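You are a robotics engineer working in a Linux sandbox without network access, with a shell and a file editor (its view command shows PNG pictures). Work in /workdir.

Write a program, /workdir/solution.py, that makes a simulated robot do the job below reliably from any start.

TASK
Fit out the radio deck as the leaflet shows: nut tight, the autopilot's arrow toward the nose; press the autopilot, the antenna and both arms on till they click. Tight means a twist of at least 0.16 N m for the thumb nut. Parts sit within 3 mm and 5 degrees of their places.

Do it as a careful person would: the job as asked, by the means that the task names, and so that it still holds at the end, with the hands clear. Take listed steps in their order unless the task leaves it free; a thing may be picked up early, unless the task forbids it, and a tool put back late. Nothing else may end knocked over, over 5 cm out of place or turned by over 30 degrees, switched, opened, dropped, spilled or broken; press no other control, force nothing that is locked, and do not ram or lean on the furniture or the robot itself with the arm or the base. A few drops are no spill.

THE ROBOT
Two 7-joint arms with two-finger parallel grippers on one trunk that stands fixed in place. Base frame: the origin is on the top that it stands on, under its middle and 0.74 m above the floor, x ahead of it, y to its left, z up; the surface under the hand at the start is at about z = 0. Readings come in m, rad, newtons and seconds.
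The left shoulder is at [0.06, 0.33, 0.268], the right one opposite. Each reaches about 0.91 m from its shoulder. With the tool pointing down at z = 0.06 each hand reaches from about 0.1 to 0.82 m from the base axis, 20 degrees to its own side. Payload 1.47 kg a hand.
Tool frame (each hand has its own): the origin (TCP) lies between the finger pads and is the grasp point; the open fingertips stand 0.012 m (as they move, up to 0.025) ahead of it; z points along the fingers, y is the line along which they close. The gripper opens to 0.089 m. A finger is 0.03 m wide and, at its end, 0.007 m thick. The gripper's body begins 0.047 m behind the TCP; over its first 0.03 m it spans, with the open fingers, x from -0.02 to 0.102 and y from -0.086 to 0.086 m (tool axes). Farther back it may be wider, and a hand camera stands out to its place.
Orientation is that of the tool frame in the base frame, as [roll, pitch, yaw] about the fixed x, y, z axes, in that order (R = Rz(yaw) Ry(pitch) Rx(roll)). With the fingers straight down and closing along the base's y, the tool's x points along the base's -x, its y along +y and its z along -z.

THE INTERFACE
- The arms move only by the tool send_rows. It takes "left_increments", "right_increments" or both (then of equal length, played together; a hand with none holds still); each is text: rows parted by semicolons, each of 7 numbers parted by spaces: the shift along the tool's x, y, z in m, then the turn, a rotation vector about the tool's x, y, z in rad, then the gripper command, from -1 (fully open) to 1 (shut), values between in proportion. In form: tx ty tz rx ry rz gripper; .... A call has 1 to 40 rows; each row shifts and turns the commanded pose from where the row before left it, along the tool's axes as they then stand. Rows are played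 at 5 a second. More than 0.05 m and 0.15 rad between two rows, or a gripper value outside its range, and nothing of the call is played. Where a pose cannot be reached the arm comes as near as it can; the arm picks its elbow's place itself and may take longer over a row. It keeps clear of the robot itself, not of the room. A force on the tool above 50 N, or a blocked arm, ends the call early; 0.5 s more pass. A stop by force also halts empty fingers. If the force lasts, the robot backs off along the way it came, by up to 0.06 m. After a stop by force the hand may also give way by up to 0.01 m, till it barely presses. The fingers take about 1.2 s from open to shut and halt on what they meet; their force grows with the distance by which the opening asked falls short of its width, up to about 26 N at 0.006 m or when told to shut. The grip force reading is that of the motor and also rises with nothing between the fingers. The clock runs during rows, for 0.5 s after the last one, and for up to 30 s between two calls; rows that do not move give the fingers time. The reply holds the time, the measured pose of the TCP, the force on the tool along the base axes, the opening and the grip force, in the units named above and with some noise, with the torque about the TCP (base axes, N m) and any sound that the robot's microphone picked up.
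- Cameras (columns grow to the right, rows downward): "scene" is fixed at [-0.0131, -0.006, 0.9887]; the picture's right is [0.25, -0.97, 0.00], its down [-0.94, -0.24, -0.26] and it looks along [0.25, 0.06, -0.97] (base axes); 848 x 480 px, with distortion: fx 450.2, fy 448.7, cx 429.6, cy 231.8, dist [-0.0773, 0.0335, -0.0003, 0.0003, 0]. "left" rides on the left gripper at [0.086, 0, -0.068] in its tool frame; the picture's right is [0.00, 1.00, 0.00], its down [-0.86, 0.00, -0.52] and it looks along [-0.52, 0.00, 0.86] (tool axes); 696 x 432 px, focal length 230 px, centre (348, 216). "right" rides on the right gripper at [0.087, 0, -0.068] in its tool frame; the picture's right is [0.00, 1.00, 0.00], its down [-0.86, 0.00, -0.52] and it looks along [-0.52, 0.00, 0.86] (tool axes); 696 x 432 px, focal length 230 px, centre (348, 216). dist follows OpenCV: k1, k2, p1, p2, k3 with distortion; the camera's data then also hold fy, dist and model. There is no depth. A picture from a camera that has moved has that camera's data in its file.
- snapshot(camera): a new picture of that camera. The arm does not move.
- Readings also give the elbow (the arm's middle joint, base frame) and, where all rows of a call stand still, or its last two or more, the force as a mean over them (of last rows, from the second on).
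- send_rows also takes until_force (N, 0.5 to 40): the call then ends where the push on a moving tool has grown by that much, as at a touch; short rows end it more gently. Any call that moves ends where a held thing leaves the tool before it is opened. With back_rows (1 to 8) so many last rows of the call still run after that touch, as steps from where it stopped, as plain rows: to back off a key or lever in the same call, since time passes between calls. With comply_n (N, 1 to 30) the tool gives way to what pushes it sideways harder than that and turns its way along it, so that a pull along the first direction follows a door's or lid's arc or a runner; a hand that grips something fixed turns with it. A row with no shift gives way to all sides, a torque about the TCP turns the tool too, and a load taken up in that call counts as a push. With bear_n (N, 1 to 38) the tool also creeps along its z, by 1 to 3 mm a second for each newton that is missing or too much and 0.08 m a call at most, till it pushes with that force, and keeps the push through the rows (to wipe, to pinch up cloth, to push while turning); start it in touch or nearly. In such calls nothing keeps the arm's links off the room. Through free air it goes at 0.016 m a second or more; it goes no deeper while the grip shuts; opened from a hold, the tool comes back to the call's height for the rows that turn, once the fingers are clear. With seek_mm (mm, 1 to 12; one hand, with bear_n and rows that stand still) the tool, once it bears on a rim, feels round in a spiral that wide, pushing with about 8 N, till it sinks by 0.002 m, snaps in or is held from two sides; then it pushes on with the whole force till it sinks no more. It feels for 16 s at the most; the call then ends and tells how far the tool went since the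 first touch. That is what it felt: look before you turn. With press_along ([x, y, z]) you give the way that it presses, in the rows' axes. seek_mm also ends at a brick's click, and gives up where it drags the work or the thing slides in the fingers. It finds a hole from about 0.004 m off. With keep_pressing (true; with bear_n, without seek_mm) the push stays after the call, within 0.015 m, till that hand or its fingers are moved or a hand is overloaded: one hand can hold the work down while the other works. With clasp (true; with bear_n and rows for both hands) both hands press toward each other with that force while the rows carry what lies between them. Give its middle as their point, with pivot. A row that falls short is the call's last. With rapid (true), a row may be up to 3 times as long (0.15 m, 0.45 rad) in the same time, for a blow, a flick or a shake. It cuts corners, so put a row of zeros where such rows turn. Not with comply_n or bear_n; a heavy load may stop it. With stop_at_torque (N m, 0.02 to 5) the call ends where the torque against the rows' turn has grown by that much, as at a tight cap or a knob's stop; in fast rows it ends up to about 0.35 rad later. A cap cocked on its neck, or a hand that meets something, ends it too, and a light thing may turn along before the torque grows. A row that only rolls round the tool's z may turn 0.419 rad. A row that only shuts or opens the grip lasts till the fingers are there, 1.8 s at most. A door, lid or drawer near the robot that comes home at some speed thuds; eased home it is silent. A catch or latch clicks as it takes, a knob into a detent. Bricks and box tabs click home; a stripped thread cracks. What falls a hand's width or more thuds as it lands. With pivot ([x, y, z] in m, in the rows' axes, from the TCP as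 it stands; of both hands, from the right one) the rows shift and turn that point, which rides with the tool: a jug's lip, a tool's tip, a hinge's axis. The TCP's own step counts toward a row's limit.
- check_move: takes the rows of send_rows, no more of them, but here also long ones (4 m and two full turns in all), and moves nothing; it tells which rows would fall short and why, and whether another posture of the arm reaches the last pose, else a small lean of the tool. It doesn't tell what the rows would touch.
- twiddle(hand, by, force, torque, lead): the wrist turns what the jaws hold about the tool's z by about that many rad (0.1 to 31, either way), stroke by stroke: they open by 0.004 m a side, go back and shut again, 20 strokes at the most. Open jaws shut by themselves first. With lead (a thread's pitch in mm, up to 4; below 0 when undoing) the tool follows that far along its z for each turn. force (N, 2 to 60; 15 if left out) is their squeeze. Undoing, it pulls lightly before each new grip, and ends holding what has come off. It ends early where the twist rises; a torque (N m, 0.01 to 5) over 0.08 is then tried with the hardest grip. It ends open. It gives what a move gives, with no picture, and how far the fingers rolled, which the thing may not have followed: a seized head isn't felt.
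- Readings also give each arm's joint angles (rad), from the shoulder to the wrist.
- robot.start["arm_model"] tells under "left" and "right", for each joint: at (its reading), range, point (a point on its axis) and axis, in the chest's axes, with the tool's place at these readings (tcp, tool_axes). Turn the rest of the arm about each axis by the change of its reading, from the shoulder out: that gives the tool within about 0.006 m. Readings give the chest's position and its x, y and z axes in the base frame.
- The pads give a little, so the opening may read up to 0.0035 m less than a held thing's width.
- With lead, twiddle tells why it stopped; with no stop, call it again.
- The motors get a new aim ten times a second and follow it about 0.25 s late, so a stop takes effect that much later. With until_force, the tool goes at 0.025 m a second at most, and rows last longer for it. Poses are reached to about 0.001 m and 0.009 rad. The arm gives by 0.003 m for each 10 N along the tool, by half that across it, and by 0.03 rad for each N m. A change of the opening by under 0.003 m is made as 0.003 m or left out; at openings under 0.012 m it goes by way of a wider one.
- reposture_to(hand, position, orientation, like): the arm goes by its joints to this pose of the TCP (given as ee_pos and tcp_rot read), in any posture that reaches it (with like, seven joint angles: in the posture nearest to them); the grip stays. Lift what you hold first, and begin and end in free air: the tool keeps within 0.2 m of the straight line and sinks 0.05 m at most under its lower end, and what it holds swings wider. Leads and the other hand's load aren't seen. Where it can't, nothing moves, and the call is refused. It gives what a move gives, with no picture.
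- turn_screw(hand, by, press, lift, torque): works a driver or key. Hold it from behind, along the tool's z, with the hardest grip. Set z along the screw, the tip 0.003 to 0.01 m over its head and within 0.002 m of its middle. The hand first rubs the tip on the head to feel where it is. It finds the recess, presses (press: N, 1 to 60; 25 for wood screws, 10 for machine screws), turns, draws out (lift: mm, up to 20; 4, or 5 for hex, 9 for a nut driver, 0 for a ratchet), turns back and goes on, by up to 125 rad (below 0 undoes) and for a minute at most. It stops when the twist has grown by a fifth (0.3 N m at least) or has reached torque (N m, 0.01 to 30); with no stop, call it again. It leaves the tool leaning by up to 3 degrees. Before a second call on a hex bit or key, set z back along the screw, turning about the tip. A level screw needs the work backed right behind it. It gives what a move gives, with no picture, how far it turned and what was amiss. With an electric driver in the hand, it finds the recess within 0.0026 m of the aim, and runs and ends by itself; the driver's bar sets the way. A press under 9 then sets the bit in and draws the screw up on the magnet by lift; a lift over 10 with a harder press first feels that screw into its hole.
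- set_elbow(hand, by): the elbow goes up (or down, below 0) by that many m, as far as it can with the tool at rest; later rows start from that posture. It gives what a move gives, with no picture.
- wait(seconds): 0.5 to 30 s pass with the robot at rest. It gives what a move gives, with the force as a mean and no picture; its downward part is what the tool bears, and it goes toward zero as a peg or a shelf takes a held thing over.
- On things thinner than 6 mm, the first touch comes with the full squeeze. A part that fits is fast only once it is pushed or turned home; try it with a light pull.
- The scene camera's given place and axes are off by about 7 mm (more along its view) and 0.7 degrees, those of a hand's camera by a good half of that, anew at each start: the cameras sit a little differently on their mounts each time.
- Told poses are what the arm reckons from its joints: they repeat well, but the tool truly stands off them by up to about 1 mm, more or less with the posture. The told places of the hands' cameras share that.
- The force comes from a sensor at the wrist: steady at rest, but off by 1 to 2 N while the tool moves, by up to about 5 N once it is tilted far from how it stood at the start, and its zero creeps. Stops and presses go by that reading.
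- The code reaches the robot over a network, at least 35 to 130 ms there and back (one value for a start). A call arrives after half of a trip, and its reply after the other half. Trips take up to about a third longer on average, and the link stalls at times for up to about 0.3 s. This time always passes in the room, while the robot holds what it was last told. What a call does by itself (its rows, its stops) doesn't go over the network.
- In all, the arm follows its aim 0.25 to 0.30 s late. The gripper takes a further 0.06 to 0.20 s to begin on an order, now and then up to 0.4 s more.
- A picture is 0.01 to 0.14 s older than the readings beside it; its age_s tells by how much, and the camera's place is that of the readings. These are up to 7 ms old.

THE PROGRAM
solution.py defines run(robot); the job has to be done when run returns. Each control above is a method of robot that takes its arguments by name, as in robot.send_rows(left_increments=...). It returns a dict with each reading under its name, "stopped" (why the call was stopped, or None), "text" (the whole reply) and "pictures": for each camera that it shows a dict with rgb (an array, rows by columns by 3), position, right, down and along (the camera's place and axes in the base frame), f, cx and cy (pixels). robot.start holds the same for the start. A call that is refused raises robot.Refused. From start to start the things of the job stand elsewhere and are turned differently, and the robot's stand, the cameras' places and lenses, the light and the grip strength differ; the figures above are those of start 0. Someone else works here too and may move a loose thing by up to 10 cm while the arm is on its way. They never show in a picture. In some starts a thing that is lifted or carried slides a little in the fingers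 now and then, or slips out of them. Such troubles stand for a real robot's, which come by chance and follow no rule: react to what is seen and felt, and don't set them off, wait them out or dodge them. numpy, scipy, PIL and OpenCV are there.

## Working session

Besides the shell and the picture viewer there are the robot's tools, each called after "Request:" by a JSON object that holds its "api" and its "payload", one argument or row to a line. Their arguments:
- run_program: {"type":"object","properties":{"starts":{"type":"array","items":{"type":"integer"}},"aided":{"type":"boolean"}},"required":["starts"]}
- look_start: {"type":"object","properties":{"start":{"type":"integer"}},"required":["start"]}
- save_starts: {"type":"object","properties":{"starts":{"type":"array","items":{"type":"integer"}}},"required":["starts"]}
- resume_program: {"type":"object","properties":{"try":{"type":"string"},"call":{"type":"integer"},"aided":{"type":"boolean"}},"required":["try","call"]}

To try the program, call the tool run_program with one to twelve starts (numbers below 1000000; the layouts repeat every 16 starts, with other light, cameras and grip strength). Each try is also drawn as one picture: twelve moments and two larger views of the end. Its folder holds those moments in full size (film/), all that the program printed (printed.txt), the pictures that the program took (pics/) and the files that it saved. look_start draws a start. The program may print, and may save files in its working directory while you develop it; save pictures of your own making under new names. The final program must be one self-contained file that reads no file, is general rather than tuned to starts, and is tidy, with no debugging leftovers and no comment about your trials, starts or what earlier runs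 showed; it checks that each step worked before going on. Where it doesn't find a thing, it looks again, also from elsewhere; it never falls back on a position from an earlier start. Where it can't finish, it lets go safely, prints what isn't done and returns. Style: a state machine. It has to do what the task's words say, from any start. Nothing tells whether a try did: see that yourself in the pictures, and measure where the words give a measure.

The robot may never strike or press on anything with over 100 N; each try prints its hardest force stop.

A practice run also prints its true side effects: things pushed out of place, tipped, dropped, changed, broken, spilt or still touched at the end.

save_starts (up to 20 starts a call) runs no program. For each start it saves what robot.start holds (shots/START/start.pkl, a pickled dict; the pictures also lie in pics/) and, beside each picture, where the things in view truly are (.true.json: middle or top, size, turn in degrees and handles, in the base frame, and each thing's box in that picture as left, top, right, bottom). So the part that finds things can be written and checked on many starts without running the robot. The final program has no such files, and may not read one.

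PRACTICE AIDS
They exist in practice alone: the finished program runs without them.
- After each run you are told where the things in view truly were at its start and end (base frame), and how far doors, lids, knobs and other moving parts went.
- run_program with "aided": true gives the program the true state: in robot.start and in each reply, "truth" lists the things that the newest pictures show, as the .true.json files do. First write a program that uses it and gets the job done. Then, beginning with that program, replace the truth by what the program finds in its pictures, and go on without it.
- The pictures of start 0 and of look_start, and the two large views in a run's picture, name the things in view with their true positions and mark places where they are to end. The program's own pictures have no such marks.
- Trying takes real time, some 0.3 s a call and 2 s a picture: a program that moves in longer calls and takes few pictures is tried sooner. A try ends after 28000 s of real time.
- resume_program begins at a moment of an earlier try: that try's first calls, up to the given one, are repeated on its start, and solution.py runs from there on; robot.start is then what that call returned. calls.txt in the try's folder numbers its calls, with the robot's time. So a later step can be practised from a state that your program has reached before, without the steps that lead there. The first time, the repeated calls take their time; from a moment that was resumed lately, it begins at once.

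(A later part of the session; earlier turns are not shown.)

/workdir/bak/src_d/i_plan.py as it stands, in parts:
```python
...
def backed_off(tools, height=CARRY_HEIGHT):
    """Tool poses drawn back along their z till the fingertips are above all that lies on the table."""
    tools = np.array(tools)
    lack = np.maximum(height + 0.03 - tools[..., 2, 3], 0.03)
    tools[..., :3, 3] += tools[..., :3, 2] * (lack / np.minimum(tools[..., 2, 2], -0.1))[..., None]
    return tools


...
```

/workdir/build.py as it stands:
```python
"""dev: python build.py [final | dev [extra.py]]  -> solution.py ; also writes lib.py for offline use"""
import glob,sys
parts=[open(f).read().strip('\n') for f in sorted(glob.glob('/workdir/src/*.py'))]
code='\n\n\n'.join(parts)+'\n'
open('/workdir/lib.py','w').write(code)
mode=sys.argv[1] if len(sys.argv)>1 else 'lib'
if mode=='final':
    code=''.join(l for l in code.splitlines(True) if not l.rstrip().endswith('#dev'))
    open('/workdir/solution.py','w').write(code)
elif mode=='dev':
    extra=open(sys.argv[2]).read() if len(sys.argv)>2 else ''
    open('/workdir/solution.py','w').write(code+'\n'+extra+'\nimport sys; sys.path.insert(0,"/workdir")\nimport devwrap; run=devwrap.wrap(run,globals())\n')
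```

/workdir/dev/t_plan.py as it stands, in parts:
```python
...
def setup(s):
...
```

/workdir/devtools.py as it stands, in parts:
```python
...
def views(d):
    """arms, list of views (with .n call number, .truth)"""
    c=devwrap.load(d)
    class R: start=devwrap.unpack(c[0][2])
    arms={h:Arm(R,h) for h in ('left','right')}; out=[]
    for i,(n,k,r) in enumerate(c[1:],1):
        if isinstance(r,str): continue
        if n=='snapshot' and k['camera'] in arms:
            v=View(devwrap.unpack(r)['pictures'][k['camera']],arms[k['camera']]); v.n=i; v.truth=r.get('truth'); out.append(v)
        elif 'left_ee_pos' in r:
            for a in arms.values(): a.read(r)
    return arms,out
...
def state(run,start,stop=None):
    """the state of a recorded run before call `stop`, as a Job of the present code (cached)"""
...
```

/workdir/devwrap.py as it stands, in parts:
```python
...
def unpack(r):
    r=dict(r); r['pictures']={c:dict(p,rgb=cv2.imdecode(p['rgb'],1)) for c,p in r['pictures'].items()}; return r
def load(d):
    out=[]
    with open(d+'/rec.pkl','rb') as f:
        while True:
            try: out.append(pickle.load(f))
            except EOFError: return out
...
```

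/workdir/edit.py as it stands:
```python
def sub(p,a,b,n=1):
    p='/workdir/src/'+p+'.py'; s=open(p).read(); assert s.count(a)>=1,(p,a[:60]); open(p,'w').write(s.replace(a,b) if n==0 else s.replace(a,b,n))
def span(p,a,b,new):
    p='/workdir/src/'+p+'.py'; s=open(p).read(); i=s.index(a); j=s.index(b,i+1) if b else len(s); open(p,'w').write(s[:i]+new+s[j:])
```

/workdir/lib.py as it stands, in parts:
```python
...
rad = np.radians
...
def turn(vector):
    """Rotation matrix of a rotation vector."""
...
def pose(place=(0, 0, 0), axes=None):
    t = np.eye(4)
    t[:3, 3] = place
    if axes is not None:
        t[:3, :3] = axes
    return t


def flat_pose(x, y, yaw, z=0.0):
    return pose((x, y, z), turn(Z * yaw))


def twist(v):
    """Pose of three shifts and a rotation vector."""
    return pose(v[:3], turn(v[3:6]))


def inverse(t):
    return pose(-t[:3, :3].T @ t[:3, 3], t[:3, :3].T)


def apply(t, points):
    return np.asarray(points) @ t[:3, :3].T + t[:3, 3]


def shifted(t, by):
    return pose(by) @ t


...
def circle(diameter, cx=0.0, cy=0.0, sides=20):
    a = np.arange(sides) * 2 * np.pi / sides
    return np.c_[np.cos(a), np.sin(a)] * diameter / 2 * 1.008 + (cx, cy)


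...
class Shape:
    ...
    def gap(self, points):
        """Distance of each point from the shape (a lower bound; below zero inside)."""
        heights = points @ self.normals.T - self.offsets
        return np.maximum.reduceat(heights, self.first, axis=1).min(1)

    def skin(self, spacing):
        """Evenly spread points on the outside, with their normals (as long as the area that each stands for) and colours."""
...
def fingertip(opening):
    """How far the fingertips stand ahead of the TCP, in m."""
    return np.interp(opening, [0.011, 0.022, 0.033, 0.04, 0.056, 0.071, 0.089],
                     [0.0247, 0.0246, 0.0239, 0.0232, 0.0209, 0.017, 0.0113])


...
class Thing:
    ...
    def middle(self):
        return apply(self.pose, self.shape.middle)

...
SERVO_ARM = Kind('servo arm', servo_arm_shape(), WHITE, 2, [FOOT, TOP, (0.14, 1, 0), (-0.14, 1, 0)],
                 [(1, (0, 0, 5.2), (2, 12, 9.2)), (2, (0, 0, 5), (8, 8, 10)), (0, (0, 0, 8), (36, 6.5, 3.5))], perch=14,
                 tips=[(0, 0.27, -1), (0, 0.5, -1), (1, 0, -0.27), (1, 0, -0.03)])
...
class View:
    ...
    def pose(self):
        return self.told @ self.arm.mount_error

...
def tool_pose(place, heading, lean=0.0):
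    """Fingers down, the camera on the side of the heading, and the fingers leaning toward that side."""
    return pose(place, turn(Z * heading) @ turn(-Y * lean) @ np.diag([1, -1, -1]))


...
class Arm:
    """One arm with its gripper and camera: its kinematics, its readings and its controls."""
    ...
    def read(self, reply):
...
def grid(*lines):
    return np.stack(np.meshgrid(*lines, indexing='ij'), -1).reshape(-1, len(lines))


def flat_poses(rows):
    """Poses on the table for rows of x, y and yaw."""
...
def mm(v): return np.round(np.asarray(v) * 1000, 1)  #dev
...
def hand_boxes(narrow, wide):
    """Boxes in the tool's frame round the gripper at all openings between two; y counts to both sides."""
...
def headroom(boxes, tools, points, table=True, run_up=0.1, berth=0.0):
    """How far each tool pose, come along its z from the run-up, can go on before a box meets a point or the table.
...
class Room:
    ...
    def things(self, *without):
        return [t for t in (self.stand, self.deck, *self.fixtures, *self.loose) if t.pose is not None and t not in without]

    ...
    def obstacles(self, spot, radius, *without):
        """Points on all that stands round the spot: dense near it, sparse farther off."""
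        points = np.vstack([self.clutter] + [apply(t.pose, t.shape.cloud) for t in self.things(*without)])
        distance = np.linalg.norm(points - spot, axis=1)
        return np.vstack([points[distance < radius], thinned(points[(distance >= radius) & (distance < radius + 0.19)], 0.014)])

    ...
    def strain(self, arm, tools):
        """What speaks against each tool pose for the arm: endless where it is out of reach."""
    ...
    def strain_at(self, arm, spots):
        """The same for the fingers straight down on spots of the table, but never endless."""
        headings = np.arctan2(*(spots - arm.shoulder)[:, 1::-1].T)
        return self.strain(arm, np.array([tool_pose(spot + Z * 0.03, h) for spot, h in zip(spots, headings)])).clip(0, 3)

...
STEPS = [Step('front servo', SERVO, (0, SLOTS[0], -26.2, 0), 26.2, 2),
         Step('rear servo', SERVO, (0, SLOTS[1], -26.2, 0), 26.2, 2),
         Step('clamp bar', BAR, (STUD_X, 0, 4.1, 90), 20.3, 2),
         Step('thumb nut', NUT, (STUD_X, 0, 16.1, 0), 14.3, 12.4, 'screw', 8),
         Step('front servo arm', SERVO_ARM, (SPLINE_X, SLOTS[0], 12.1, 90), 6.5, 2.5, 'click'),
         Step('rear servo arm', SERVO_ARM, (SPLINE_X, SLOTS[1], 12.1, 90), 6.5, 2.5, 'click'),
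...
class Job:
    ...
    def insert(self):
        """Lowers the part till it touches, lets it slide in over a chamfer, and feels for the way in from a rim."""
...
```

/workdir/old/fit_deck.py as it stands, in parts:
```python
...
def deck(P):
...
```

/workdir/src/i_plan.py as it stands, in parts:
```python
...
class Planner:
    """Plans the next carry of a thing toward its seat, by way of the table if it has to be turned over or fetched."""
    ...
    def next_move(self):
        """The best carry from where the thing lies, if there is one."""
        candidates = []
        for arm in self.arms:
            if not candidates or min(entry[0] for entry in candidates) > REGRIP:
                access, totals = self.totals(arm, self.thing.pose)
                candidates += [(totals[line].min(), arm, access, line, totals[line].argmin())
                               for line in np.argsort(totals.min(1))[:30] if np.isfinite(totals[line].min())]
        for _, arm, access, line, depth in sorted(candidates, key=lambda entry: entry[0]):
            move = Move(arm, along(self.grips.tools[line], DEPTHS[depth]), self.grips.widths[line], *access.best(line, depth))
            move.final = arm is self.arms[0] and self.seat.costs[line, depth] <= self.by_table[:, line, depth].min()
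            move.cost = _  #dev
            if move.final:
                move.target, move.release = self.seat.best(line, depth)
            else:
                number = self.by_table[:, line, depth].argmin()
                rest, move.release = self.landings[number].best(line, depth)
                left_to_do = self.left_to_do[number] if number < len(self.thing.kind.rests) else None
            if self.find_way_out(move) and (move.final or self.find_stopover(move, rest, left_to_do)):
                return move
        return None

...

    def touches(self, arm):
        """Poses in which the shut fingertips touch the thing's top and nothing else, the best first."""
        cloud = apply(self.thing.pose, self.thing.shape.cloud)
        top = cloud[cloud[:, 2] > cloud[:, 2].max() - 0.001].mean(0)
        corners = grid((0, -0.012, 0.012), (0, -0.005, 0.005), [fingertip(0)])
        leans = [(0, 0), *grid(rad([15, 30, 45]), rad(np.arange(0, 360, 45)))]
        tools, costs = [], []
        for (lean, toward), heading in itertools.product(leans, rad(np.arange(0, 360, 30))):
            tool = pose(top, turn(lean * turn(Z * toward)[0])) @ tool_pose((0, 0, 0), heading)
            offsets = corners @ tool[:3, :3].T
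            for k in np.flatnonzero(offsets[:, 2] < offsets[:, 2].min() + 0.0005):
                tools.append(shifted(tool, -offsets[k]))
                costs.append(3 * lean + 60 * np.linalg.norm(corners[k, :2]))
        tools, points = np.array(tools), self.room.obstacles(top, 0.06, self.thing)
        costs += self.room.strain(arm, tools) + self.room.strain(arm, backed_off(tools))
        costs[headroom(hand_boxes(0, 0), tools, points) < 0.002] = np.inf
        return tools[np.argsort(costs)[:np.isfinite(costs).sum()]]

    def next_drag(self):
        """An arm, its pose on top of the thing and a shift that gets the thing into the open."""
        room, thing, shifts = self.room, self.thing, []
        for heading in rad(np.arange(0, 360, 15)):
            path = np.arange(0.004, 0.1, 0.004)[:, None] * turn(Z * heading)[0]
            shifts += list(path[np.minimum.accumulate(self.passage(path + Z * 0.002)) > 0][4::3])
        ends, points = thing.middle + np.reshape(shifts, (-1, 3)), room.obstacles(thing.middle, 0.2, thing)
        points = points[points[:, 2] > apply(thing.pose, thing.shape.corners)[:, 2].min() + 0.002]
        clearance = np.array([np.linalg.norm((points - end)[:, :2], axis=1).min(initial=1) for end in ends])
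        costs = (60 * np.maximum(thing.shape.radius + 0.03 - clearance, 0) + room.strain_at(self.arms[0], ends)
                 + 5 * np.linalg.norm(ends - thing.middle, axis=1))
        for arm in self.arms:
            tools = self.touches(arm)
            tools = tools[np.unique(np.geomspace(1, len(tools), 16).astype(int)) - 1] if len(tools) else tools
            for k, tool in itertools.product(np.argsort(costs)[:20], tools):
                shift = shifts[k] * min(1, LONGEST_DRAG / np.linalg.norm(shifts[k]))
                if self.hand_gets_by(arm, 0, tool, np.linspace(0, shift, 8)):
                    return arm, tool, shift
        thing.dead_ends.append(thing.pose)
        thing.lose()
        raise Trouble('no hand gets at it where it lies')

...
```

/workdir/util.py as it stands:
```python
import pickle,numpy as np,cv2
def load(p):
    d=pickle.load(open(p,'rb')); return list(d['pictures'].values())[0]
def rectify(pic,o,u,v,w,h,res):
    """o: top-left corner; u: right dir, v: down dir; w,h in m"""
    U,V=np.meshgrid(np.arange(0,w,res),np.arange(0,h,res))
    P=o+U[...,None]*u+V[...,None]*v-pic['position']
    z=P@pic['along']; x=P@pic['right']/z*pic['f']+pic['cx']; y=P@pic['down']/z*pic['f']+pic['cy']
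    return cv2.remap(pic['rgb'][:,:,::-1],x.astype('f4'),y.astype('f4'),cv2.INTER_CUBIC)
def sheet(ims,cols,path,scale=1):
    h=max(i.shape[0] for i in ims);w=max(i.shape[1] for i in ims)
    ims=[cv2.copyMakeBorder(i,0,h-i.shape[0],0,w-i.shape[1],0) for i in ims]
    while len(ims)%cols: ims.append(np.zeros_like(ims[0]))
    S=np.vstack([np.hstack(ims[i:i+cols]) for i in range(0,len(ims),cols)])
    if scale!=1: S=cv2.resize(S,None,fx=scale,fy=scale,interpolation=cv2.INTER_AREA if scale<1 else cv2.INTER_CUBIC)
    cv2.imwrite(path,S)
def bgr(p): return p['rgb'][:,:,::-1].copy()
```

```bash
cd /workdir && cat > /tmp/e.py <<'E'
from edit import *
s=open('src/i_plan.py').read()
a=s.index('    def touches(self, arm):'); b=s.index('    def next_drag(self):')
new='''    def touches(self, arm, spot=None):
        """Poses in which the shut fingertips touch the thing at a spot, or on its top, and nothing else; the best first."""
        cloud = apply(self.thing.pose, self.thing.shape.cloud)
        if spot is None:
            spot = cloud[cloud[:, 2] > cloud[:, 2].max() - 0.001].mean(0)
        corners = grid((0, -0.012, 0.012), (0, -0.005, 0.005), [fingertip(0)])
        leans = [(0, 0), *grid(rad([15, 30, 45]), rad(np.arange(0, 360, 45)))]
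        tools, costs = [], []
        for (lean, toward), heading in itertools.product(leans, rad(np.arange(0, 360, 30))):
            tool = pose(spot, turn(lean * turn(Z * toward)[0])) @ tool_pose((0, 0, 0), heading)
            offsets = corners @ tool[:3, :3].T
            for k in np.flatnonzero(offsets[:, 2] < offsets[:, 2].min() + 0.0005):
                tools.append(shifted(tool, -offsets[k]))
                costs.append(3 * lean + 60 * np.linalg.norm(corners[k, :2]))
        points = np.vstack([self.room.obstacles(spot, 0.06, self.thing), cloud[cloud[:, 2] > spot[2] + 0.002]])
        clear = headroom(hand_boxes(0, 0), np.array(tools), points, berth=0.001) > 0.002
        tools = np.array(tools)[clear]
        costs = np.array(costs)[clear] + self.room.strain(arm, tools) + self.room.strain(arm, backed_off(tools))
        return tools[np.argsort(costs)[:np.isfinite(costs).sum()]]

    def open_spots(self):
        """Spots on the thing's level faces that nothing overhangs, the farthest from its rim and from all else first."""
        place, (skin, normals, _) = self.thing.pose, self.thing.kind.skin
        spots = apply(place, skin[normals @ place[2, :3] > 0.9 * np.linalg.norm(normals, axis=1)])
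        points = self.room.obstacles(self.thing.middle, self.thing.shape.radius + 0.03, self.thing)
        ring = np.c_[circle(0.008, sides=8), np.full(8, -0.001)]
        merits = []
        for spot in spots:
            room = np.linalg.norm((points - spot)[points[:, 2] > spot[2], :2], axis=1).min(initial=0.015)
            footing = (self.thing.shape.gap(apply(inverse(place), spot + ring)) < 0).mean()
            merits.append((room > 0.004) * (footing + 50 * room - 5 * np.linalg.norm(spot - self.thing.middle)))
        return spots[[k for k in np.argsort(merits)[::-1] if merits[k] > 0]]

'''
s=s[:a]+new+s[b:]
old=s[s.index('        for arm in self.arms:\n            tools = self.touches(arm)'):s.index('            tools = tools[np.unique(np.geomspace')]
s=s.replace(old,'''        for spot, arm in itertools.product([None, *self.open_spots()[:6]], self.arms):
            tools = self.touches(arm, spot)
''')
open('src/i_plan.py','w').write(s)
E
./py /tmp/e.py; ./py build.py
cat > /tmp/t.py <<'E'
import sys; sys.path.insert(0,'/workdir')
from devtools import *
j=state(32,55,202); th=j.thing; th.pose=flat_pose(.3098,.2101,rad(36+90)); th.near=None
t0=time.time(); p=Planner(j.room,j.arms,th,j.step); print(p.next_move(),time.time()-t0)
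print(lib.mm(p.open_spots()[:6]),time.time()-t0, j.room.deck.pose[:3,3])
arm,tool,shift=p.next_drag(); print(arm.name,tool.round(3),shift,time.time()-t0)
E
./py /tmp/t.py
```

```text
None 0.5588772296905518
[[299.  213.5  17. ]
 [298.  207.2  17. ]
 [295.4 210.8  17. ]
 [296.3 217.2  17. ]
 [292.7 214.5  17. ]
 [297.3 223.5  17. ]] 0.5695264339447021 [0.3625 0.091  0.    ]
left [[ 1.     0.     0.     0.287]
 [ 0.    -1.     0.     0.213]
 [ 0.     0.    -1.     0.042]
 [ 0.     0.     0.     1.   ]] [-0.04 -0.    0.  ] 1.0461275577545166
```

```bash
cd /workdir && cat > dev/t_moved.py <<'E'
# random displacements of each part at its step: does the planner find a way?
import sys; sys.path.insert(0,'/workdir'); sys.path.insert(0,'/workdir/dev')
from t_plan import *
N=int(sys.argv[2]); tot=near=0; res={}
for s in map(int,sys.argv[1].split(',')):
    A,room,V=setup(s); rng=np.random.default_rng(s+100*int(sys.argv[3]))
    for st in STEPS:
        th=next(t for t in room.loose if t.kind is st.kind and not t.fixed); seat=room.deck.pose@st.seat; home=th.pose
        if th.kind is SERVO_ARM: home=flat_pose(.25+room.deck.pose[0,3]-.31,room.deck.pose[1,3]-.1,rng.uniform(0,6))@th.kind.rests[0]
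        for k in range(N):
            a,d=rng.uniform(0,2*np.pi),rng.uniform(.05,.1); p=shifted(home,(d*np.cos(a),d*np.sin(a),0))
            cl=apply(p,th.shape.cloud); gaps={o.kind.name:o.shape.gap(apply(inverse(o.pose),cl)).min() for o in room.things(th)}
            who=min(gaps,key=gaps.get); g=gaps[who]
            if g<0.002 or cl[:,0].min()<0.0: continue
            tot+=1; th.pose=p
            if g>0.03 and room.strain_at(A[0],th.middle[None])[0]<0.5: continue
            near+=1; out=[]; loc=apply(inverse(room.deck.pose),cl); expo=np.abs(loc[:,0]).max()-.048
            try:
                for _ in range(4):
                    pl=Planner(room,A,th,st); m=pl.next_move()
                    if m: out.append('move'); break
                    arm,tool,shift=pl.next_drag(); out.append('drag'); th.pose=shifted(th.pose,shift)
                else: out.append('ENDLESS')
            except Trouble as e: out.append('STUCK'); th.near=None; th.dead_ends=[]
            key=' '.join(out); res[key]=res.get(key,0)+1
            if out[-1]!='move' or len(out)>2: print(s,st.name,key,'near',who,f'{g*1000:.0f}','deck xy',lib.mm(apply(inverse(room.deck.pose)@p,th.shape.middle))[:2],f'exposed {expo*1000:.0f}',flush=True)
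        th.pose=seat; th.fixed=True
print(tot,near,res)
E
(./py dev/t_moved.py 0,1,2,3,4,5,6,7 10 0 > /tmp/m1.txt 2>&1 &) ; timeout 570 ./py dev/t_moved.py 8,9,10,11,12,13,14,15 10 0 > /tmp/m2.txt 2>&1; sleep 5; cat /tmp/m1.txt /tmp/m2.txt
```

```text
0 thumb nut STUCK near deck 10 deck xy [ 15.6 145.1] exposed -20
0 thumb nut STUCK near deck 10 deck xy [ 10.7 215. ] exposed -25
0 thumb nut STUCK near deck 10 deck xy [  9.3 146.5] exposed -26
0 battery STUCK near deck 70 deck xy [169.2 130.6] exposed 157
0 battery STUCK near deck 10 deck xy [ 17.4 121.3] exposed 5
1 thumb nut STUCK near deck 10 deck xy [ 41.5 132.9] exposed 6
1 front servo arm STUCK near servo 9 deck xy [-38.2 -11.1] exposed 5
8 autopilot STUCK near deck 13 deck xy [ 12.9 122.5] exposed -5
9 antenna STUCK near autopilot 85 deck xy [195.4 -28.2] exposed 165
9 antenna STUCK near autopilot 87 deck xy [182.5  72.7] exposed 152
Traceback (most recent call last):
  File "/workdir/dev/t_moved.py", line 6, in <module>
    A,room,V=setup(s); rng=np.random.default_rng(s+100*int(sys.argv[3]))
             ~~~~~^^^
  File "/workdir/dev/t_plan.py", line 6, in setup
    arms,V=views(S[s]); arms['left'].mount_error=twist(cal[s][0][:6]); A=[arms['left'],arms['right']]
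                 ~^^^
KeyError: 10
```

```bash
cd /workdir && pkill -f t_moved; sed -i 's/gaps={o.kind.name:o/gaps={o.kind.name+str(i):o/; s/.min() for o in room.things(th)}/.min() for i,o in enumerate(room.things(th))}/' dev/t_moved.py && (timeout 560 ./py dev/t_moved.py 0,1,2,3,4,5 12 0 > /tmp/m1.txt 2>&1 &) ; timeout 560 ./py dev/t_moved.py 6,7,8,9,11,13 12 0 > /tmp/m2.txt 2>&1; sleep 15; cat /tmp/m1.txt /tmp/m2.txt
```

```text
0 thumb nut STUCK near deck1 10 deck xy [ 10.7 215. ] exposed -25
0 thumb nut STUCK near deck1 10 deck xy [  9.3 146.5] exposed -26
0 thumb nut STUCK near deck1 3 deck xy [ -5.8 198.6] exposed -29
1 front servo arm STUCK near servo10 6 deck xy [-27.   -5.8] exposed -4
2 thumb nut STUCK near deck1 2 deck xy [ 22.6 161.8] exposed -13
4 thumb nut STUCK near deck1 4 deck xy [ 11.1 147.9] exposed -26
428 235 {'move': 218, 'STUCK': 6, 'drag move': 11}
6 thumb nut STUCK near deck1 6 deck xy [-30.7 158.2] exposed -5
6 thumb nut STUCK near deck1 10 deck xy [-39.5 129.9] exposed 4
6 thumb nut STUCK near deck1 10 deck xy [-23.2 212.8] exposed -12
6 thumb nut STUCK near deck1 6 deck xy [-27.9 202. ] exposed -7
6 front servo arm STUCK near servo10 7 deck xy [-29.7  -7.1] exposed -1
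8 autopilot STUCK near deck1 3 deck xy [-15.   98.8] exposed -2
8 autopilot STUCK near deck1 3 deck xy [ 11.5 137.7] exposed -6
9 front servo arm STUCK near deck1 11 deck xy [-42.7 -13.3] exposed 4
414 240 {'move': 221, 'drag move': 11, 'STUCK': 8}
```

```bash
cd /workdir && : > /tmp/pre.py && ./mkpre 32 55 194 plan && tail -3 solution.py
```

```text
import sys; sys.path.insert(0,"/workdir")
import devwrap; run=devwrap.wrap(run,globals())
```

Request:
{"api": "resume_program", "payload": {
  "try": "runs/032_start55",
  "call": 194,
  "aided": true
}}

```text
start 55: the program ran to its end; ended at 658 s after 99 calls; force stops 0; side effects: none; picture: runs/033_start55/film.png
truly, at the start (base frame, m): tail servo middle [0.452, 0.211, 0.022], turned 60.0 degrees; tail servo middle [0.458, 0.088, 0.022], turned -61.0 degrees; clamp bar middle [0.104, 0.104, 0.007], turned -168.0 degrees; battery pack middle [0.295, 0.419, 0.01], turned -43.0 degrees; servo arm middle [0.246, 0.131, 0.019], turned -75.0 degrees; servo arm middle [0.275, 0.027, 0.019], turned -75.0 degrees; thumb nut middle [0.235, 0.323, 0.01], turned -167.0 degrees; autopilot middle [0.254, 0.216, 0.009], turned 37.0 degrees; satellite antenna middle [0.122, 0.211, 0.021], turned -169.0 degrees; radio deck leaflet middle [0.601, 0.145, 0.133], turned -89.0 degrees; peg strip middle [0.26, 0.079, 0.01], turned -75.0 degrees; receiver box middle [0.387, 0.56, 0.009], turned 0.0 degrees; antenna holder middle [0.452, 0.385, 0.01], turned -90.0 degrees; yellow lead plug middle [0.369, -0.222, 0.005], turned -90.0 degrees; blue mailer right inner wall middle [0.217, 0.581, 0.002], turned to 0.0 degrees (shut 90.0, open 0.0); yellow lead plug middle [0.369, -0.27, 0.005], turned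 -90.0 degrees
truly, at the end (base frame, m): tail servo middle [0.362, 0.118, 0.03], turned 0.0 degrees; tail servo middle [0.362, 0.062, 0.03], turned 0.0 degrees; clamp bar middle [0.354, 0.089, 0.044], turned -91.0 degrees; battery pack middle [0.362, 0.234, 0.044], turned -90.0 degrees; servo arm middle [0.372, 0.062, 0.051], turned 180.0 degrees; servo arm middle [0.372, 0.118, 0.051], turned 180.0 degrees; thumb nut middle [0.353, 0.09, 0.061], turned 63.0 degrees; autopilot middle [0.362, 0.174, 0.045], turned -90.0 degrees; satellite antenna middle [0.362, 0.292, 0.066], turned -60.0 degrees; peg strip middle [0.26, 0.08, 0.01], turned -75.0 degrees; radio deck leaflet middle [0.601, 0.145, 0.133], turned -89.0 degrees; blue lead plug middle [0.369, -0.386, 0.005], turned -90.0 degrees; blue signal lead middle [0.275, -0.362, 0.003]; blue lead plug middle [0.369, -0.338, 0.005], turned -90.0 degrees; receiver box middle [0.387, 0.56, 0.009], turned 0.0 degrees; yellow lead plug middle [0.369, -0.222, 0.005], turned -90.0 degrees
truly, parts that move: blue mailer right inner wall turns from 90 (shut) to 0 (open) degrees: 0 at the start, 0 to 0 on the way, 0 at the end; blue mailer right wall top turns from 90 (shut) to 0 (open) degrees: 0 at the start, 0 to 0 on the way, 0 at the end; blue mailer right lid wing turns from 90 (shut) to 0 (open) degrees: 0 at the start, 0 to 0 on the way, 0 at the end; blue mailer right back ear turns from 90 (shut) to 0 (open) degrees: 0 at the start, 0 to 0 on the way, 0 at the end; blue mailer right outer wall turns from 90 (shut) to 0 (open) degrees: -0 at the start, -0 to -0 on the way, -0 at the end
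The radio deck is fitted out.
```

```bash
cd /workdir && grep -vE 'STATE|snap' runs/033_start55/log.txt | grep -vE 'reposture_to' | cut -c1-170 | head -32; echo; echo ---- swivel stats; cat > /tmp/sw.py <<'E'
import re,glob,numpy as np
for f in sorted(glob.glob('/workdir/runs/0[23]*/log.txt')):
    if int(f.split('/')[3][:3]) not in (24,25,30,32): continue
    L=open(f).read().split('\n'); seq=[]
    for l in L:
        if l.startswith('==== STEP'): on='arm' in l; seq=[]
        elif l.startswith(('move','in hand','height','slide h','press h','seek h')): seq.append(l)
        m=re.match(r'fitted servo arm \[.*?\] \[(.*?)\]',l)
        if m and seq and on:
            y=float(m[1].split()[2])
            if abs(y)>1.5: print(f.split('/')[3],y); print('\n'.join('    '+x[:110] for x in seq[-7:]))
            seq=[]
E
./py /tmp/sw.py
```

```text
  #2 send_rows l n=1  t=499.9 p=[0.2542, 0.217, 0.1598] f=[-0.5, 0.8, 0.0] w=0.0888 q3=0.0  | 
autopilot  at [0.3099 0.2101 0.0003] up 1.00 score 2180 agree 0.56 support 0.96 px 4164 share 0.68
drag left [0.2887 0.2074 0.042 ] z [ 0.  0. -1.] x [0.866 0.5   0.   ] by [-0.0386  0.0104  0.    ]
  #8 send_rows l n=1  t=510.2 p=[0.2542, 0.217, 0.1599] f=[-0.5, 0.4, -0.1] w=0.0 q3=0.035  | 
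  #10 send_rows l n=6 {'until_force': 5} t=515.3 p=[0.2884, 0.2076, 0.0499] f=[-0.8, 0.5, -0.2] w=0.0 q3=0.0  | 
  #11 send_rows l n=6 {'until_force': 2} t=517.2 p=[0.289, 0.2074, 0.0414] f=[-0.6, 0.6, 0.4] w=0.0 q3=0.003 stopped in row 6 (left hand): TOUCH | 
  #12 send_rows l n=10 {'bear_n': 7, 'press_along': [-0.0, -0.0, 1.0]} t=519.8 p=[0.2537, 0.2161, 0.0413] f=[0.1, -1.0, 8.1] w=0.0 q3=0.031  | 
  #14 send_rows l n=6  t=522.4 p=[0.253, 0.2161, 0.1202] f=[-0.3, 0.8, -0.3] w=0.0 q3=0.035  | 
  #16 send_rows l n=1  t=528.4 p=[0.2708, 0.2205, 0.1597] f=[-0.8, 0.5, 0.2] w=0.0888 q3=-0.024  | 
autopilot  at [0.2747 0.2191 0.0004] up 1.00 score 2729 agree 0.60 support 0.87 px 5650 share 1.00
move left 1.6 final tip [ 0.  -0.   5.5] z [ 0. -0. -1.] 0.05 0.006 0.003 [0. 0. 0.]
  #22 send_rows l n=1  t=537.3 p=[0.2711, 0.2206, 0.16] f=[-0.6, 0.5, 0.4] w=0.0616 q3=0.009  | 
hover [ 0.   0.2 -0. ] [ 0.  -0.   0.3] sup 0.89 agr 0.61 px 2568 share 1.00 sd [0.2 0.2 0.4]
moved peg strip [-2.3 -1.8  0.1] [-0.  -0.   0.1] sup 1.00 agr 0.56 px 3056 share 0.76 sd [0.2 0.4 0.4]
move left 1.6 final tip [ 0.  -0.   5.5] z [ 0. -0. -1.] 0.05 0.006 0.003 [0. 0. 0.]
hover [-0.1 -0.1 -0. ] [ 0.  -0.  -0.1] sup 0.90 agr 0.62 px 2566 share 1.00 sd [0.2 0.2 0.4]
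  #27 send_rows l n=6 {'until_force': 6} t=543.9 p=[0.2744, 0.2195, 0.0529] f=[-0.6, 0.6, 0.3] w=0.0616 q3=-0.003  | 
hover [-0.4 -0.4 -0.2] [ 0.  -0.  -0.1] sup 0.93 agr 0.63 px 4784 share 1.00 sd [0.2 0.1 0.3]
  #29 send_rows l n=3 {'until_force': 6} t=546.1 p=[0.2744, 0.2191, 0.0274] f=[-0.4, 0.5, 0.0] w=0.0616 q3=-0.002  | 
  #30 send_rows l n=1  t=548.0 p=[0.2742, 0.2192, 0.0275] f=[-0.5, 0.4, 0.2] w=0.0499 q3=-0.002  | 
  #31 send_rows l n=3 {'until_force': 12} t=549.4 p=[0.2735, 0.2195, 0.0419] f=[-1.1, 0.7, -0.6] w=0.0499 q3=0.002  | 
  #32 send_rows l n=5  t=551.0 p=[0.2738, 0.2191, 0.1122] f=[-0.6, 0.7, -0.6] w=0.0499 q3=0.01  | 
deck [0.1 0.1 0.1] [ 0. -0. -0.] sup 0.94 agr 0.48 px 28925 share 0.48 sd [0.1 0.2 0.2]
  loose [ 1.   0.4 -1.8] [-0.2  3.5 -0.4] sup 0.89 agr 0.30 px 6772 share 1.00 sd [0.5 0.2 0.5] sd turn 0.6 
in hand [ 0.   0.4 -0.8] [-0.2  3.5 -0.4] sup 0.89
unfit
  #35 send_rows l n=2 {'until_force': 35} t=555.8 p=[0.3622, 0.1745, 0.1143] f=[-0.7, 0.6, -0.4] w=0.0499 q3=-0.009  | 
  #36 send_rows l n=1  t=556.6 p=[0.3622, 0.1745, 0.1142] f=[-0.8, 0.5, -0.4] w=0.0499 q3=-0.009  | 
  loose [ 0.9  0.1 -1. ] [ 0.1  0.  -0.1] sup 0.90 agr 0.55 px 6772 share 1.00 sd [0.4 0.2 0.4] sd turn 0.6 
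in hand [-0.   0.1 -0. ] [ 0.   0.  -0.1] sup 0.91
  #39 send_rows l n=5 {'until_force': 6} t=562.8 p=[0.1608, 0.0489, 0.0405] f=[-0.6, 0.6, -0.1] w=0.0499 q3=0.047  | 
  #40 send_rows l n=11 {'until_force': 2.5} t=565.0 p=[0.1604, 0.0487, 0.0286] f=[-0.3, 0.7, 1.0] w=0.0499 q3=0.051 stopped in row 8 (left hand): TOUCH | 

---- swivel stats
024_start22 -4.4
    moved peg strip [2.6 1.4 0. ] [ 0.  -0.1  0.3] sup 0.87 agr 0.58 px 11960 share 0.92 sd [0.2 0.4 0.3]
    move left 1.2 final tip [-3.   0.   5.2] z [ 0.  0. -1.] 0.012 0.006 0.003 [0. 0. 0.]
    in hand [-0.   1.4  0. ] [-0.   0.   0.1] sup 0.54
    height [-0.2  0.1  5. ]
    slide height [-0.9  0.9  0.6]
    press height [-0.8  0.8  0.6]
    press height [-0.5  1.1 -0.8]
030_start42 -1.8
    move left 1.0 final tip [3.  0.  5.2] z [ 0.  0. -1.] 0.012 0.006 0.003 [0. 0. 0.]
    in hand [0.3 0.3 1.5] [ 0.  -0.2  4.2] sup 0.64
    height [0.3 0.4 2.6]
    slide height [ 0.3  1.1 -0.8]
    press height [ 0.6  1.1 -0.8]
    press height [ 0.2  1.  -1.8]
030_start44 -2.6
    move left 1.3 final tip [3.  0.  6.2] z [ 0.  0. -1.] 0.012 0.006 0.003 [0. 0. 0.]
    in hand [ 0.1 -0.1  0.2] [-0.   0.  -1.5] sup 0.80
    in hand [ 0.  -0.1  0.2] [-0.  -0.  -1.1] sup 0.81
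    height [0.7 0.1 3.5]
    slide height [ 0.5  0.5 -0. ]
    press height [ 0.7  0.4 -0.1]
    press height [ 0.4  1.  -1.1]
```

```bash
cd /workdir && cat > /tmp/o.py <<'E'
import sys; sys.path.insert(0,'/workdir')
from devtools import *
import json,os
rows=[]
for s,calls in ((52,(162,168,170,197,199)),(55,(174,180,182,153,155))):
    snaps=[int(l.split()[0]) for l in open(f'/workdir/runs/031_start{s}/calls.txt') if 'snapshot' in l]
    fs=sorted(glob.glob(f'/workdir/runs/031_start{s}/pics/*_left.png')); r=[]
    for c in calls:
        im=cv2.imread(fs[snaps.index(c)+1])[205:305,308:388]
        o=(cv2.resize(im,None,fx=4,fy=4,interpolation=cv2.INTER_CUBIC)*1.2).clip(0,255).astype('u1'); cv2.putText(o,f'{s} {c}',(4,16),0,0.6,(0,255,255),2); r.append(o)
    rows.append(np.hstack(r))
cv2.imwrite('/workdir/view/p.png',np.vstack(rows))
E
./py /tmp/o.py
```

```text
(no output)
```

View /workdir/view/p.png

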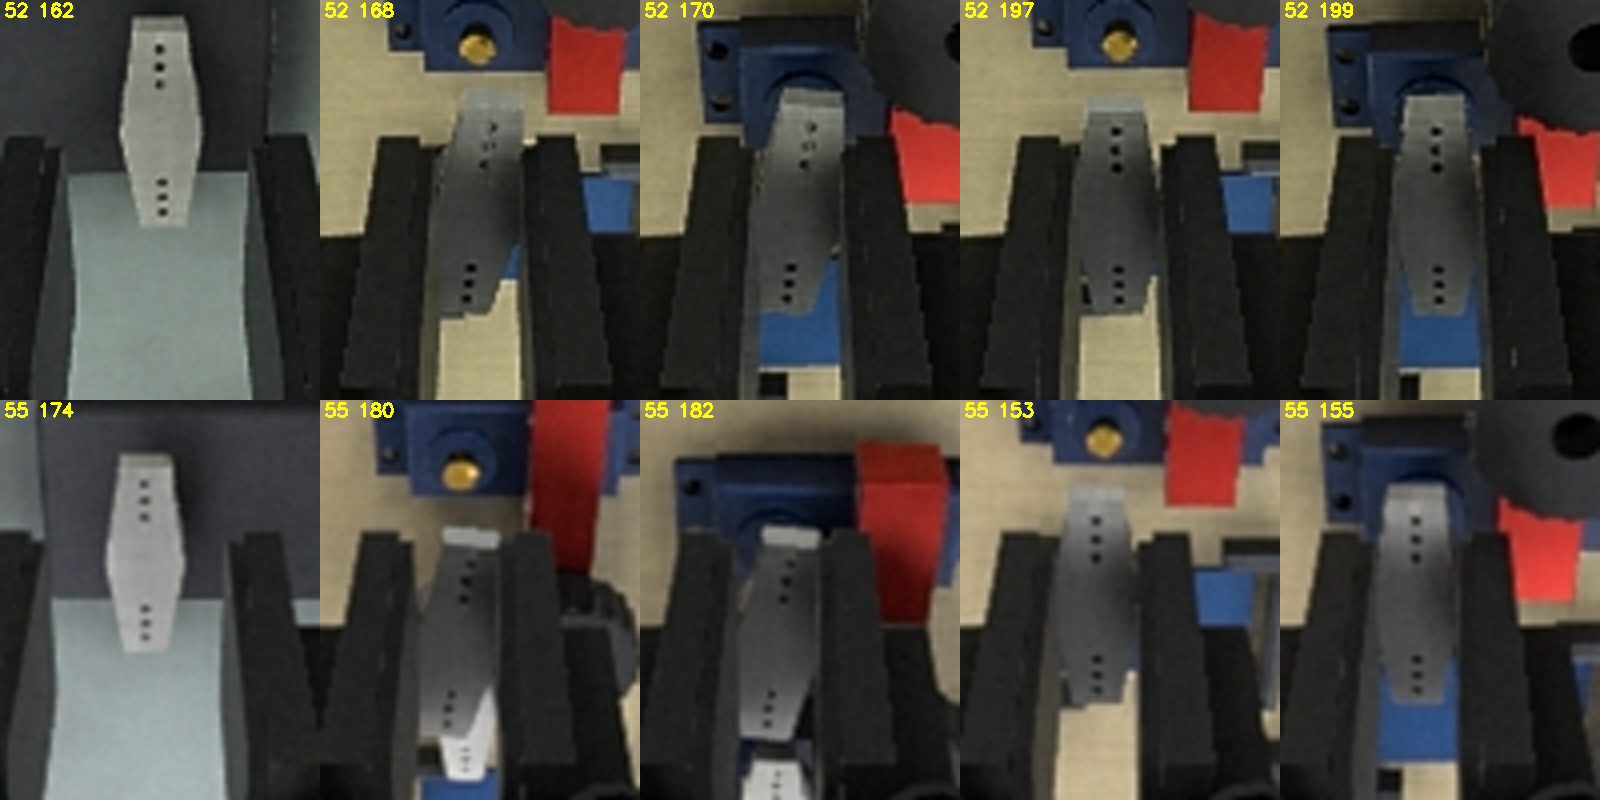

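```bash
cd /workdir && cat > dev/c_holes.py <<'E'
# collects pictures of a held servo arm over its seat, with the swivel that it turned out to have
import sys; sys.path.insert(0,'/workdir')
from devtools import *
out=[]
for f in sorted(glob.glob('/workdir/runs/0[23]*/log.txt')):
    run=int(f.split('/')[3][:3])
    if run not in (24,25,30,32): continue
    L=open(f).read().split('\n'); c=None; on=False; mount=None
    for l in L:
        m=re.match(r'calibrated left \[(.*?)\]',l)
        if m: mount=np.array([float(x) for x in m[1].split()])/1000
        if l.startswith('==== STEP'): on='arm' in l; snaps=[]
        if not on: continue
        m=re.match(r'\s+#(\d+) ',l)
        if m: n=int(m[1])
        m=re.match(r'move left \S+ final tip \[(.*?)\] z \[(.*?)\] (\S+)',l)
        if m: tip,z=[np.array([float(x) for x in g.split()]) for g in m.groups()[:2]]; w=float(m[3]); snaps=[]
        if l.startswith('deck ['): snaps.append(n)
        if l.startswith('press height'): last=n
        m=re.match(r'fitted servo arm \[.*?\] \[(.*?)\]',l)
        if m and snaps and w==0.012:
            c=c or devwrap.load(os.path.dirname(f)) if (os:=__import__('os')) else 0
            class R: start=devwrap.unpack(c[0][2])
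            arm=Arm(R,'left'); arm.read(c[last][2]); T=arm.tool
            yaw=np.degrees(np.arctan2(T[1,0],T[0,0])); tool=(yaw%180)-90
            for k in snaps[-2:]:
                p=devwrap.unpack(c[k][2])['pictures']['left']
                out.append(dict(name=f"{f.split('/')[3]}:{k}",rgb=p['rgb'][150:380,250:450].copy(),f=p['f'],centre=np.array([p['cx']-250,p['cy']-150])-.5,
                    cam=arm.mount@twist(mount),tip=tip/1000,z=z,truth=float(m[1].split()[2])-tool))
            snaps=[]
pickle.dump(out,open('/workdir/cache/holes.pkl','wb')); print(len(out))
E
./py dev/c_holes.py; grep -m1 calibrated runs/030_start44/log.txt
cat > dev/t_holes.py <<'E'
import sys; sys.path.insert(0,'/workdir')
from devtools import *
D=pickle.load(open('/workdir/cache/holes.pkl','rb'))
HOLES=np.array([(s*x,0,10) for s in(-1,1) for x in (8.6,11.4,14.3)])/1000
res=[];ims=[]
for d in D:
    z=d['z']; y=np.array([0,1,0.]); x=np.cross(y,z); grip=pose(d['tip']-z*fingertip(.012),np.c_[x,y,z]); t=inverse(d['cam'])@inverse(grip)
    grey=np.log(d['rgb'].mean(2,dtype=np.float32)+8)
    spots=cv2.morphologyEx(cv2.GaussianBlur(grey,(0,0),.5),cv2.MORPH_BLACKHAT,cv2.getStructuringElement(cv2.MORPH_ELLIPSE,(5,5)))
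    rows=grid(np.arange(-4,4.1,.4)/1000,np.arange(-1.2,1.3,.2)/1000,rad(np.arange(-10,10.1,.5)))
    P=(t@flat_poses(rows))[:,None,:3]@np.c_[HOLES,np.ones(6)][:,:,None]; P=P[...,0]
    px=P[...,:2]/P[...,2:]*d['f']+d['centre']
    v=cv2.remap(spots,px.astype('f4'),None,cv2.INTER_CUBIC).clip(0)
    sc=np.sqrt(v).mean(1); k=sc.argmax(); rival=sc[np.abs(rows[:,2]-rows[k,2])>rad(3)].max()
    res.append((np.degrees(rows[k,2]),d['truth'],sc[k],rival/sc[k],v[k].min(),*rows[k,:2]*1000))
    if abs(res[-1][0]-res[-1][1])>1.2 or abs(d['truth'])>2: print(d['name'],np.round(res[-1],2),d['z'])
r=np.array(res); e=r[:,0]-r[:,1]; print(len(r),e.mean(),e.std(),np.percentile(r[:,2:],[0,10,50,90,100],0).round(2))
E
./py dev/t_holes.py
```

```text
82
calibrated left [  1.3258   1.0702  -6.8453   3.8834   8.2094   3.695   -3.3955  -6.6993 -25.5738] [[660 560 605 386 386 375]
024_start22:172 [-5.   -0.43  0.4   0.88  0.03 -2.    0.6 ] [ 0.  0. -1.]
024_start22:174 [-3.   -0.43  0.31  0.93  0.   -2.4   0.2 ] [ 0.  0. -1.]
024_start22:200 [-6.5  -5.13  0.46  0.69  0.09 -0.4  -0.6 ] [ 0.  0. -1.]
024_start22:202 [-7.5  -5.13  0.45  0.77  0.   -0.4  -0.4 ] [ 0.  0. -1.]
024_start24:145 [-10.     1.08   0.48   1.     0.01  -0.     1.2 ] [ 0.  0. -1.]
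025_start34:116 [ 1.   -0.3   0.57  0.87  0.04  0.8   0.4 ] [ 0.  0. -1.]
025_start34:118 [ 1.   -0.3   0.55  0.89  0.13  0.8   0.6 ] [ 0.  0. -1.]
025_start34:138 [ 8.5   0.7   0.51  1.    0.02  2.   -1.  ] [ 0.  0. -1.]
025_start34:140 [10.    0.7   0.54  0.93  0.12  1.6  -1.2 ] [ 0.  0. -1.]
025_start36:158 [-0.5   0.8   0.65  0.85  0.05 -0.    0.2 ] [ 0.  0. -1.]
030_start42:141 [-7.5  -6.37  0.84  0.87  0.37 -2.   -0.  ] [ 0.  0. -1.]
030_start42:143 [-7.5  -6.37  0.88  0.85  0.43 -2.   -0.  ] [ 0.  0. -1.]
030_start42:165 [10.   -0.51  0.5   0.82  0.02  1.2  -1.2 ] [-0.2588  0.     -0.9659]
030_start42:167 [ 9.   -0.51  0.37  0.91  0.    4.   -1.2 ] [-0.2588  0.     -0.9659]
030_start44:143 [-1.    0.2   0.6   0.75  0.14  0.4  -0.8 ] [ 0.  0. -1.]
82 0.08432437407600364 2.5414847180666817 [[ 0.31  0.66  0.   -2.4  -1.2 ]
 [ 0.45  0.7   0.01 -1.2  -0.8 ]
 [ 0.56  0.77  0.11 -0.   -0.4 ]
 [ 0.75  0.91  0.26  1.2   0.58]
 [ 0.93  1.    0.44  4.    1.2 ]]
```

```bash
cd /workdir && cat > dev/t_holes.py <<'E'
import sys; sys.path.insert(0,'/workdir')
from devtools import *
D=pickle.load(open('/workdir/cache/holes.pkl','rb'))
def go(hs,sig,show=False):
  HOLES=np.array([(s*x,0,10) for s in(-1,1) for x in hs])/1000
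  res=[]
  for d in D:
    z=d['z']; y=np.array([0,1,0.]); x=np.cross(y,z); grip=pose(d['tip']-z*fingertip(.012),np.c_[x,y,z]); t=inverse(d['cam'])@inverse(grip)
    grey=np.log(d['rgb'].mean(2,dtype=np.float32)+8)
    xx,xy,yy=(ndimage.gaussian_filter(grey,sig,order=o) for o in((0,2),(1,1),(2,0)))
    spots=(xx+yy)/2-np.hypot((xx-yy)/2,xy)
    rows=grid(np.arange(-5,5.1,.4)/1000,np.arange(-1.2,1.3,.2)/1000,rad(np.arange(-10,10.1,.5)))
    P=((t@flat_poses(rows))[:,:3]@np.c_[HOLES,np.ones(6)].T).transpose(0,2,1)
    px=P[...,:2]/P[...,2:]*d['f']+d['centre']
    v=cv2.remap(spots,px.astype('f4'),None,cv2.INTER_CUBIC).clip(0)
    sc=np.sqrt(v).reshape(-1,2,3).mean(2).prod(1); k=sc.argmax(); rival=sc[np.abs(rows[:,2]-rows[k,2])>rad(3)].max()
    res.append((np.degrees(rows[k,2]),d['truth'],sc[k],rival/sc[k],v[k].min(),*rows[k,:2]*1000))
    if show and (abs(res[-1][0]-res[-1][1])>1.2 or abs(d['truth'])>2 or rival/sc[k]>.6): print(d['name'],np.round(res[-1],2),d['z'])
  r=np.array(res); e=r[:,0]-r[:,1]; print(hs,sig,len(r),e.mean().round(2),e.std().round(2),'score',np.percentile(r[:,2],[0,10,50]).round(3),'rival',np.percentile(r[:,3],[50,90,100]).round(2))
for hs in((8.6,11.4,14.3),(9,12,15),(9.4,12.2,15),(8.5,11.5,14.5),(9.5,12.5,15.5)): go(hs,.8)
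for sig in (.7,.9,1.1): go((9,12,15),sig)
go((9,12,15),.8,True)
E
./py dev/t_holes.py
```

```text
(8.6, 11.4, 14.3) 0.8 82 -0.29 4.55 score [0.014 0.029 0.049] rival [0.69 0.92 1.  ]
(9, 12, 15) 0.8 82 0.06 1.13 score [0.014 0.135 0.253] rival [0.12 0.31 0.94]
(9.4, 12.2, 15) 0.8 82 -0.18 1.4 score [0.019 0.089 0.215] rival [0.15 0.34 0.96]
(8.5, 11.5, 14.5) 0.8 82 -0.57 4.05 score [0.015 0.035 0.062] rival [0.64 0.9  1.  ]
(9.5, 12.5, 15.5) 0.8 82 -0.06 2.08 score [0.017 0.049 0.123] rival [0.3  0.69 0.96]
(9, 12, 15) 0.7 82 -0.14 1.09 score [0.    0.153 0.313] rival [0.09 0.27 0.87]
(9, 12, 15) 0.9 82 -0.1 1.08 score [0.014 0.11  0.202] rival [0.13 0.31 0.98]
(9, 12, 15) 1.1 82 -0.08 1.01 score [0.007 0.067 0.123] rival [0.13 0.32 0.92]
024_start22:172 [-3.5  -0.43  0.03  0.73  0.   -2.6   0.4 ] [ 0.  0. -1.]
024_start22:174 [ 1.5  -0.43  0.03  0.85  0.   -3.   -0.8 ] [ 0.  0. -1.]
024_start22:200 [-7.   -5.13  0.11  0.14  0.   -0.6  -0.6 ] [ 0.  0. -1.]
024_start22:202 [-7.   -5.13  0.14  0.09  0.01 -0.6  -0.4 ] [ 0.  0. -1.]
030_start42:141 [-7.   -6.37  0.51  0.18  0.41 -2.2  -0.  ] [ 0.  0. -1.]
030_start42:143 [-7.5  -6.37  0.64  0.1   0.39 -2.2  -0.  ] [ 0.  0. -1.]
030_start42:165 [ 5.   -0.51  0.03  0.94  0.    0.6   1.2 ] [-0.2588  0.     -0.9659]
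030_start42:167 [ 5.5  -0.51  0.01  0.88  0.   -1.4   1.2 ] [-0.2588  0.     -0.9659]
030_start44:143 [-1.    0.2   0.31  0.15  0.2   0.2  -0.8 ] [ 0.  0. -1.]
(9, 12, 15) 0.8 82 0.06 1.13 score [0.014 0.135 0.253] rival [0.12 0.31 0.94]
```

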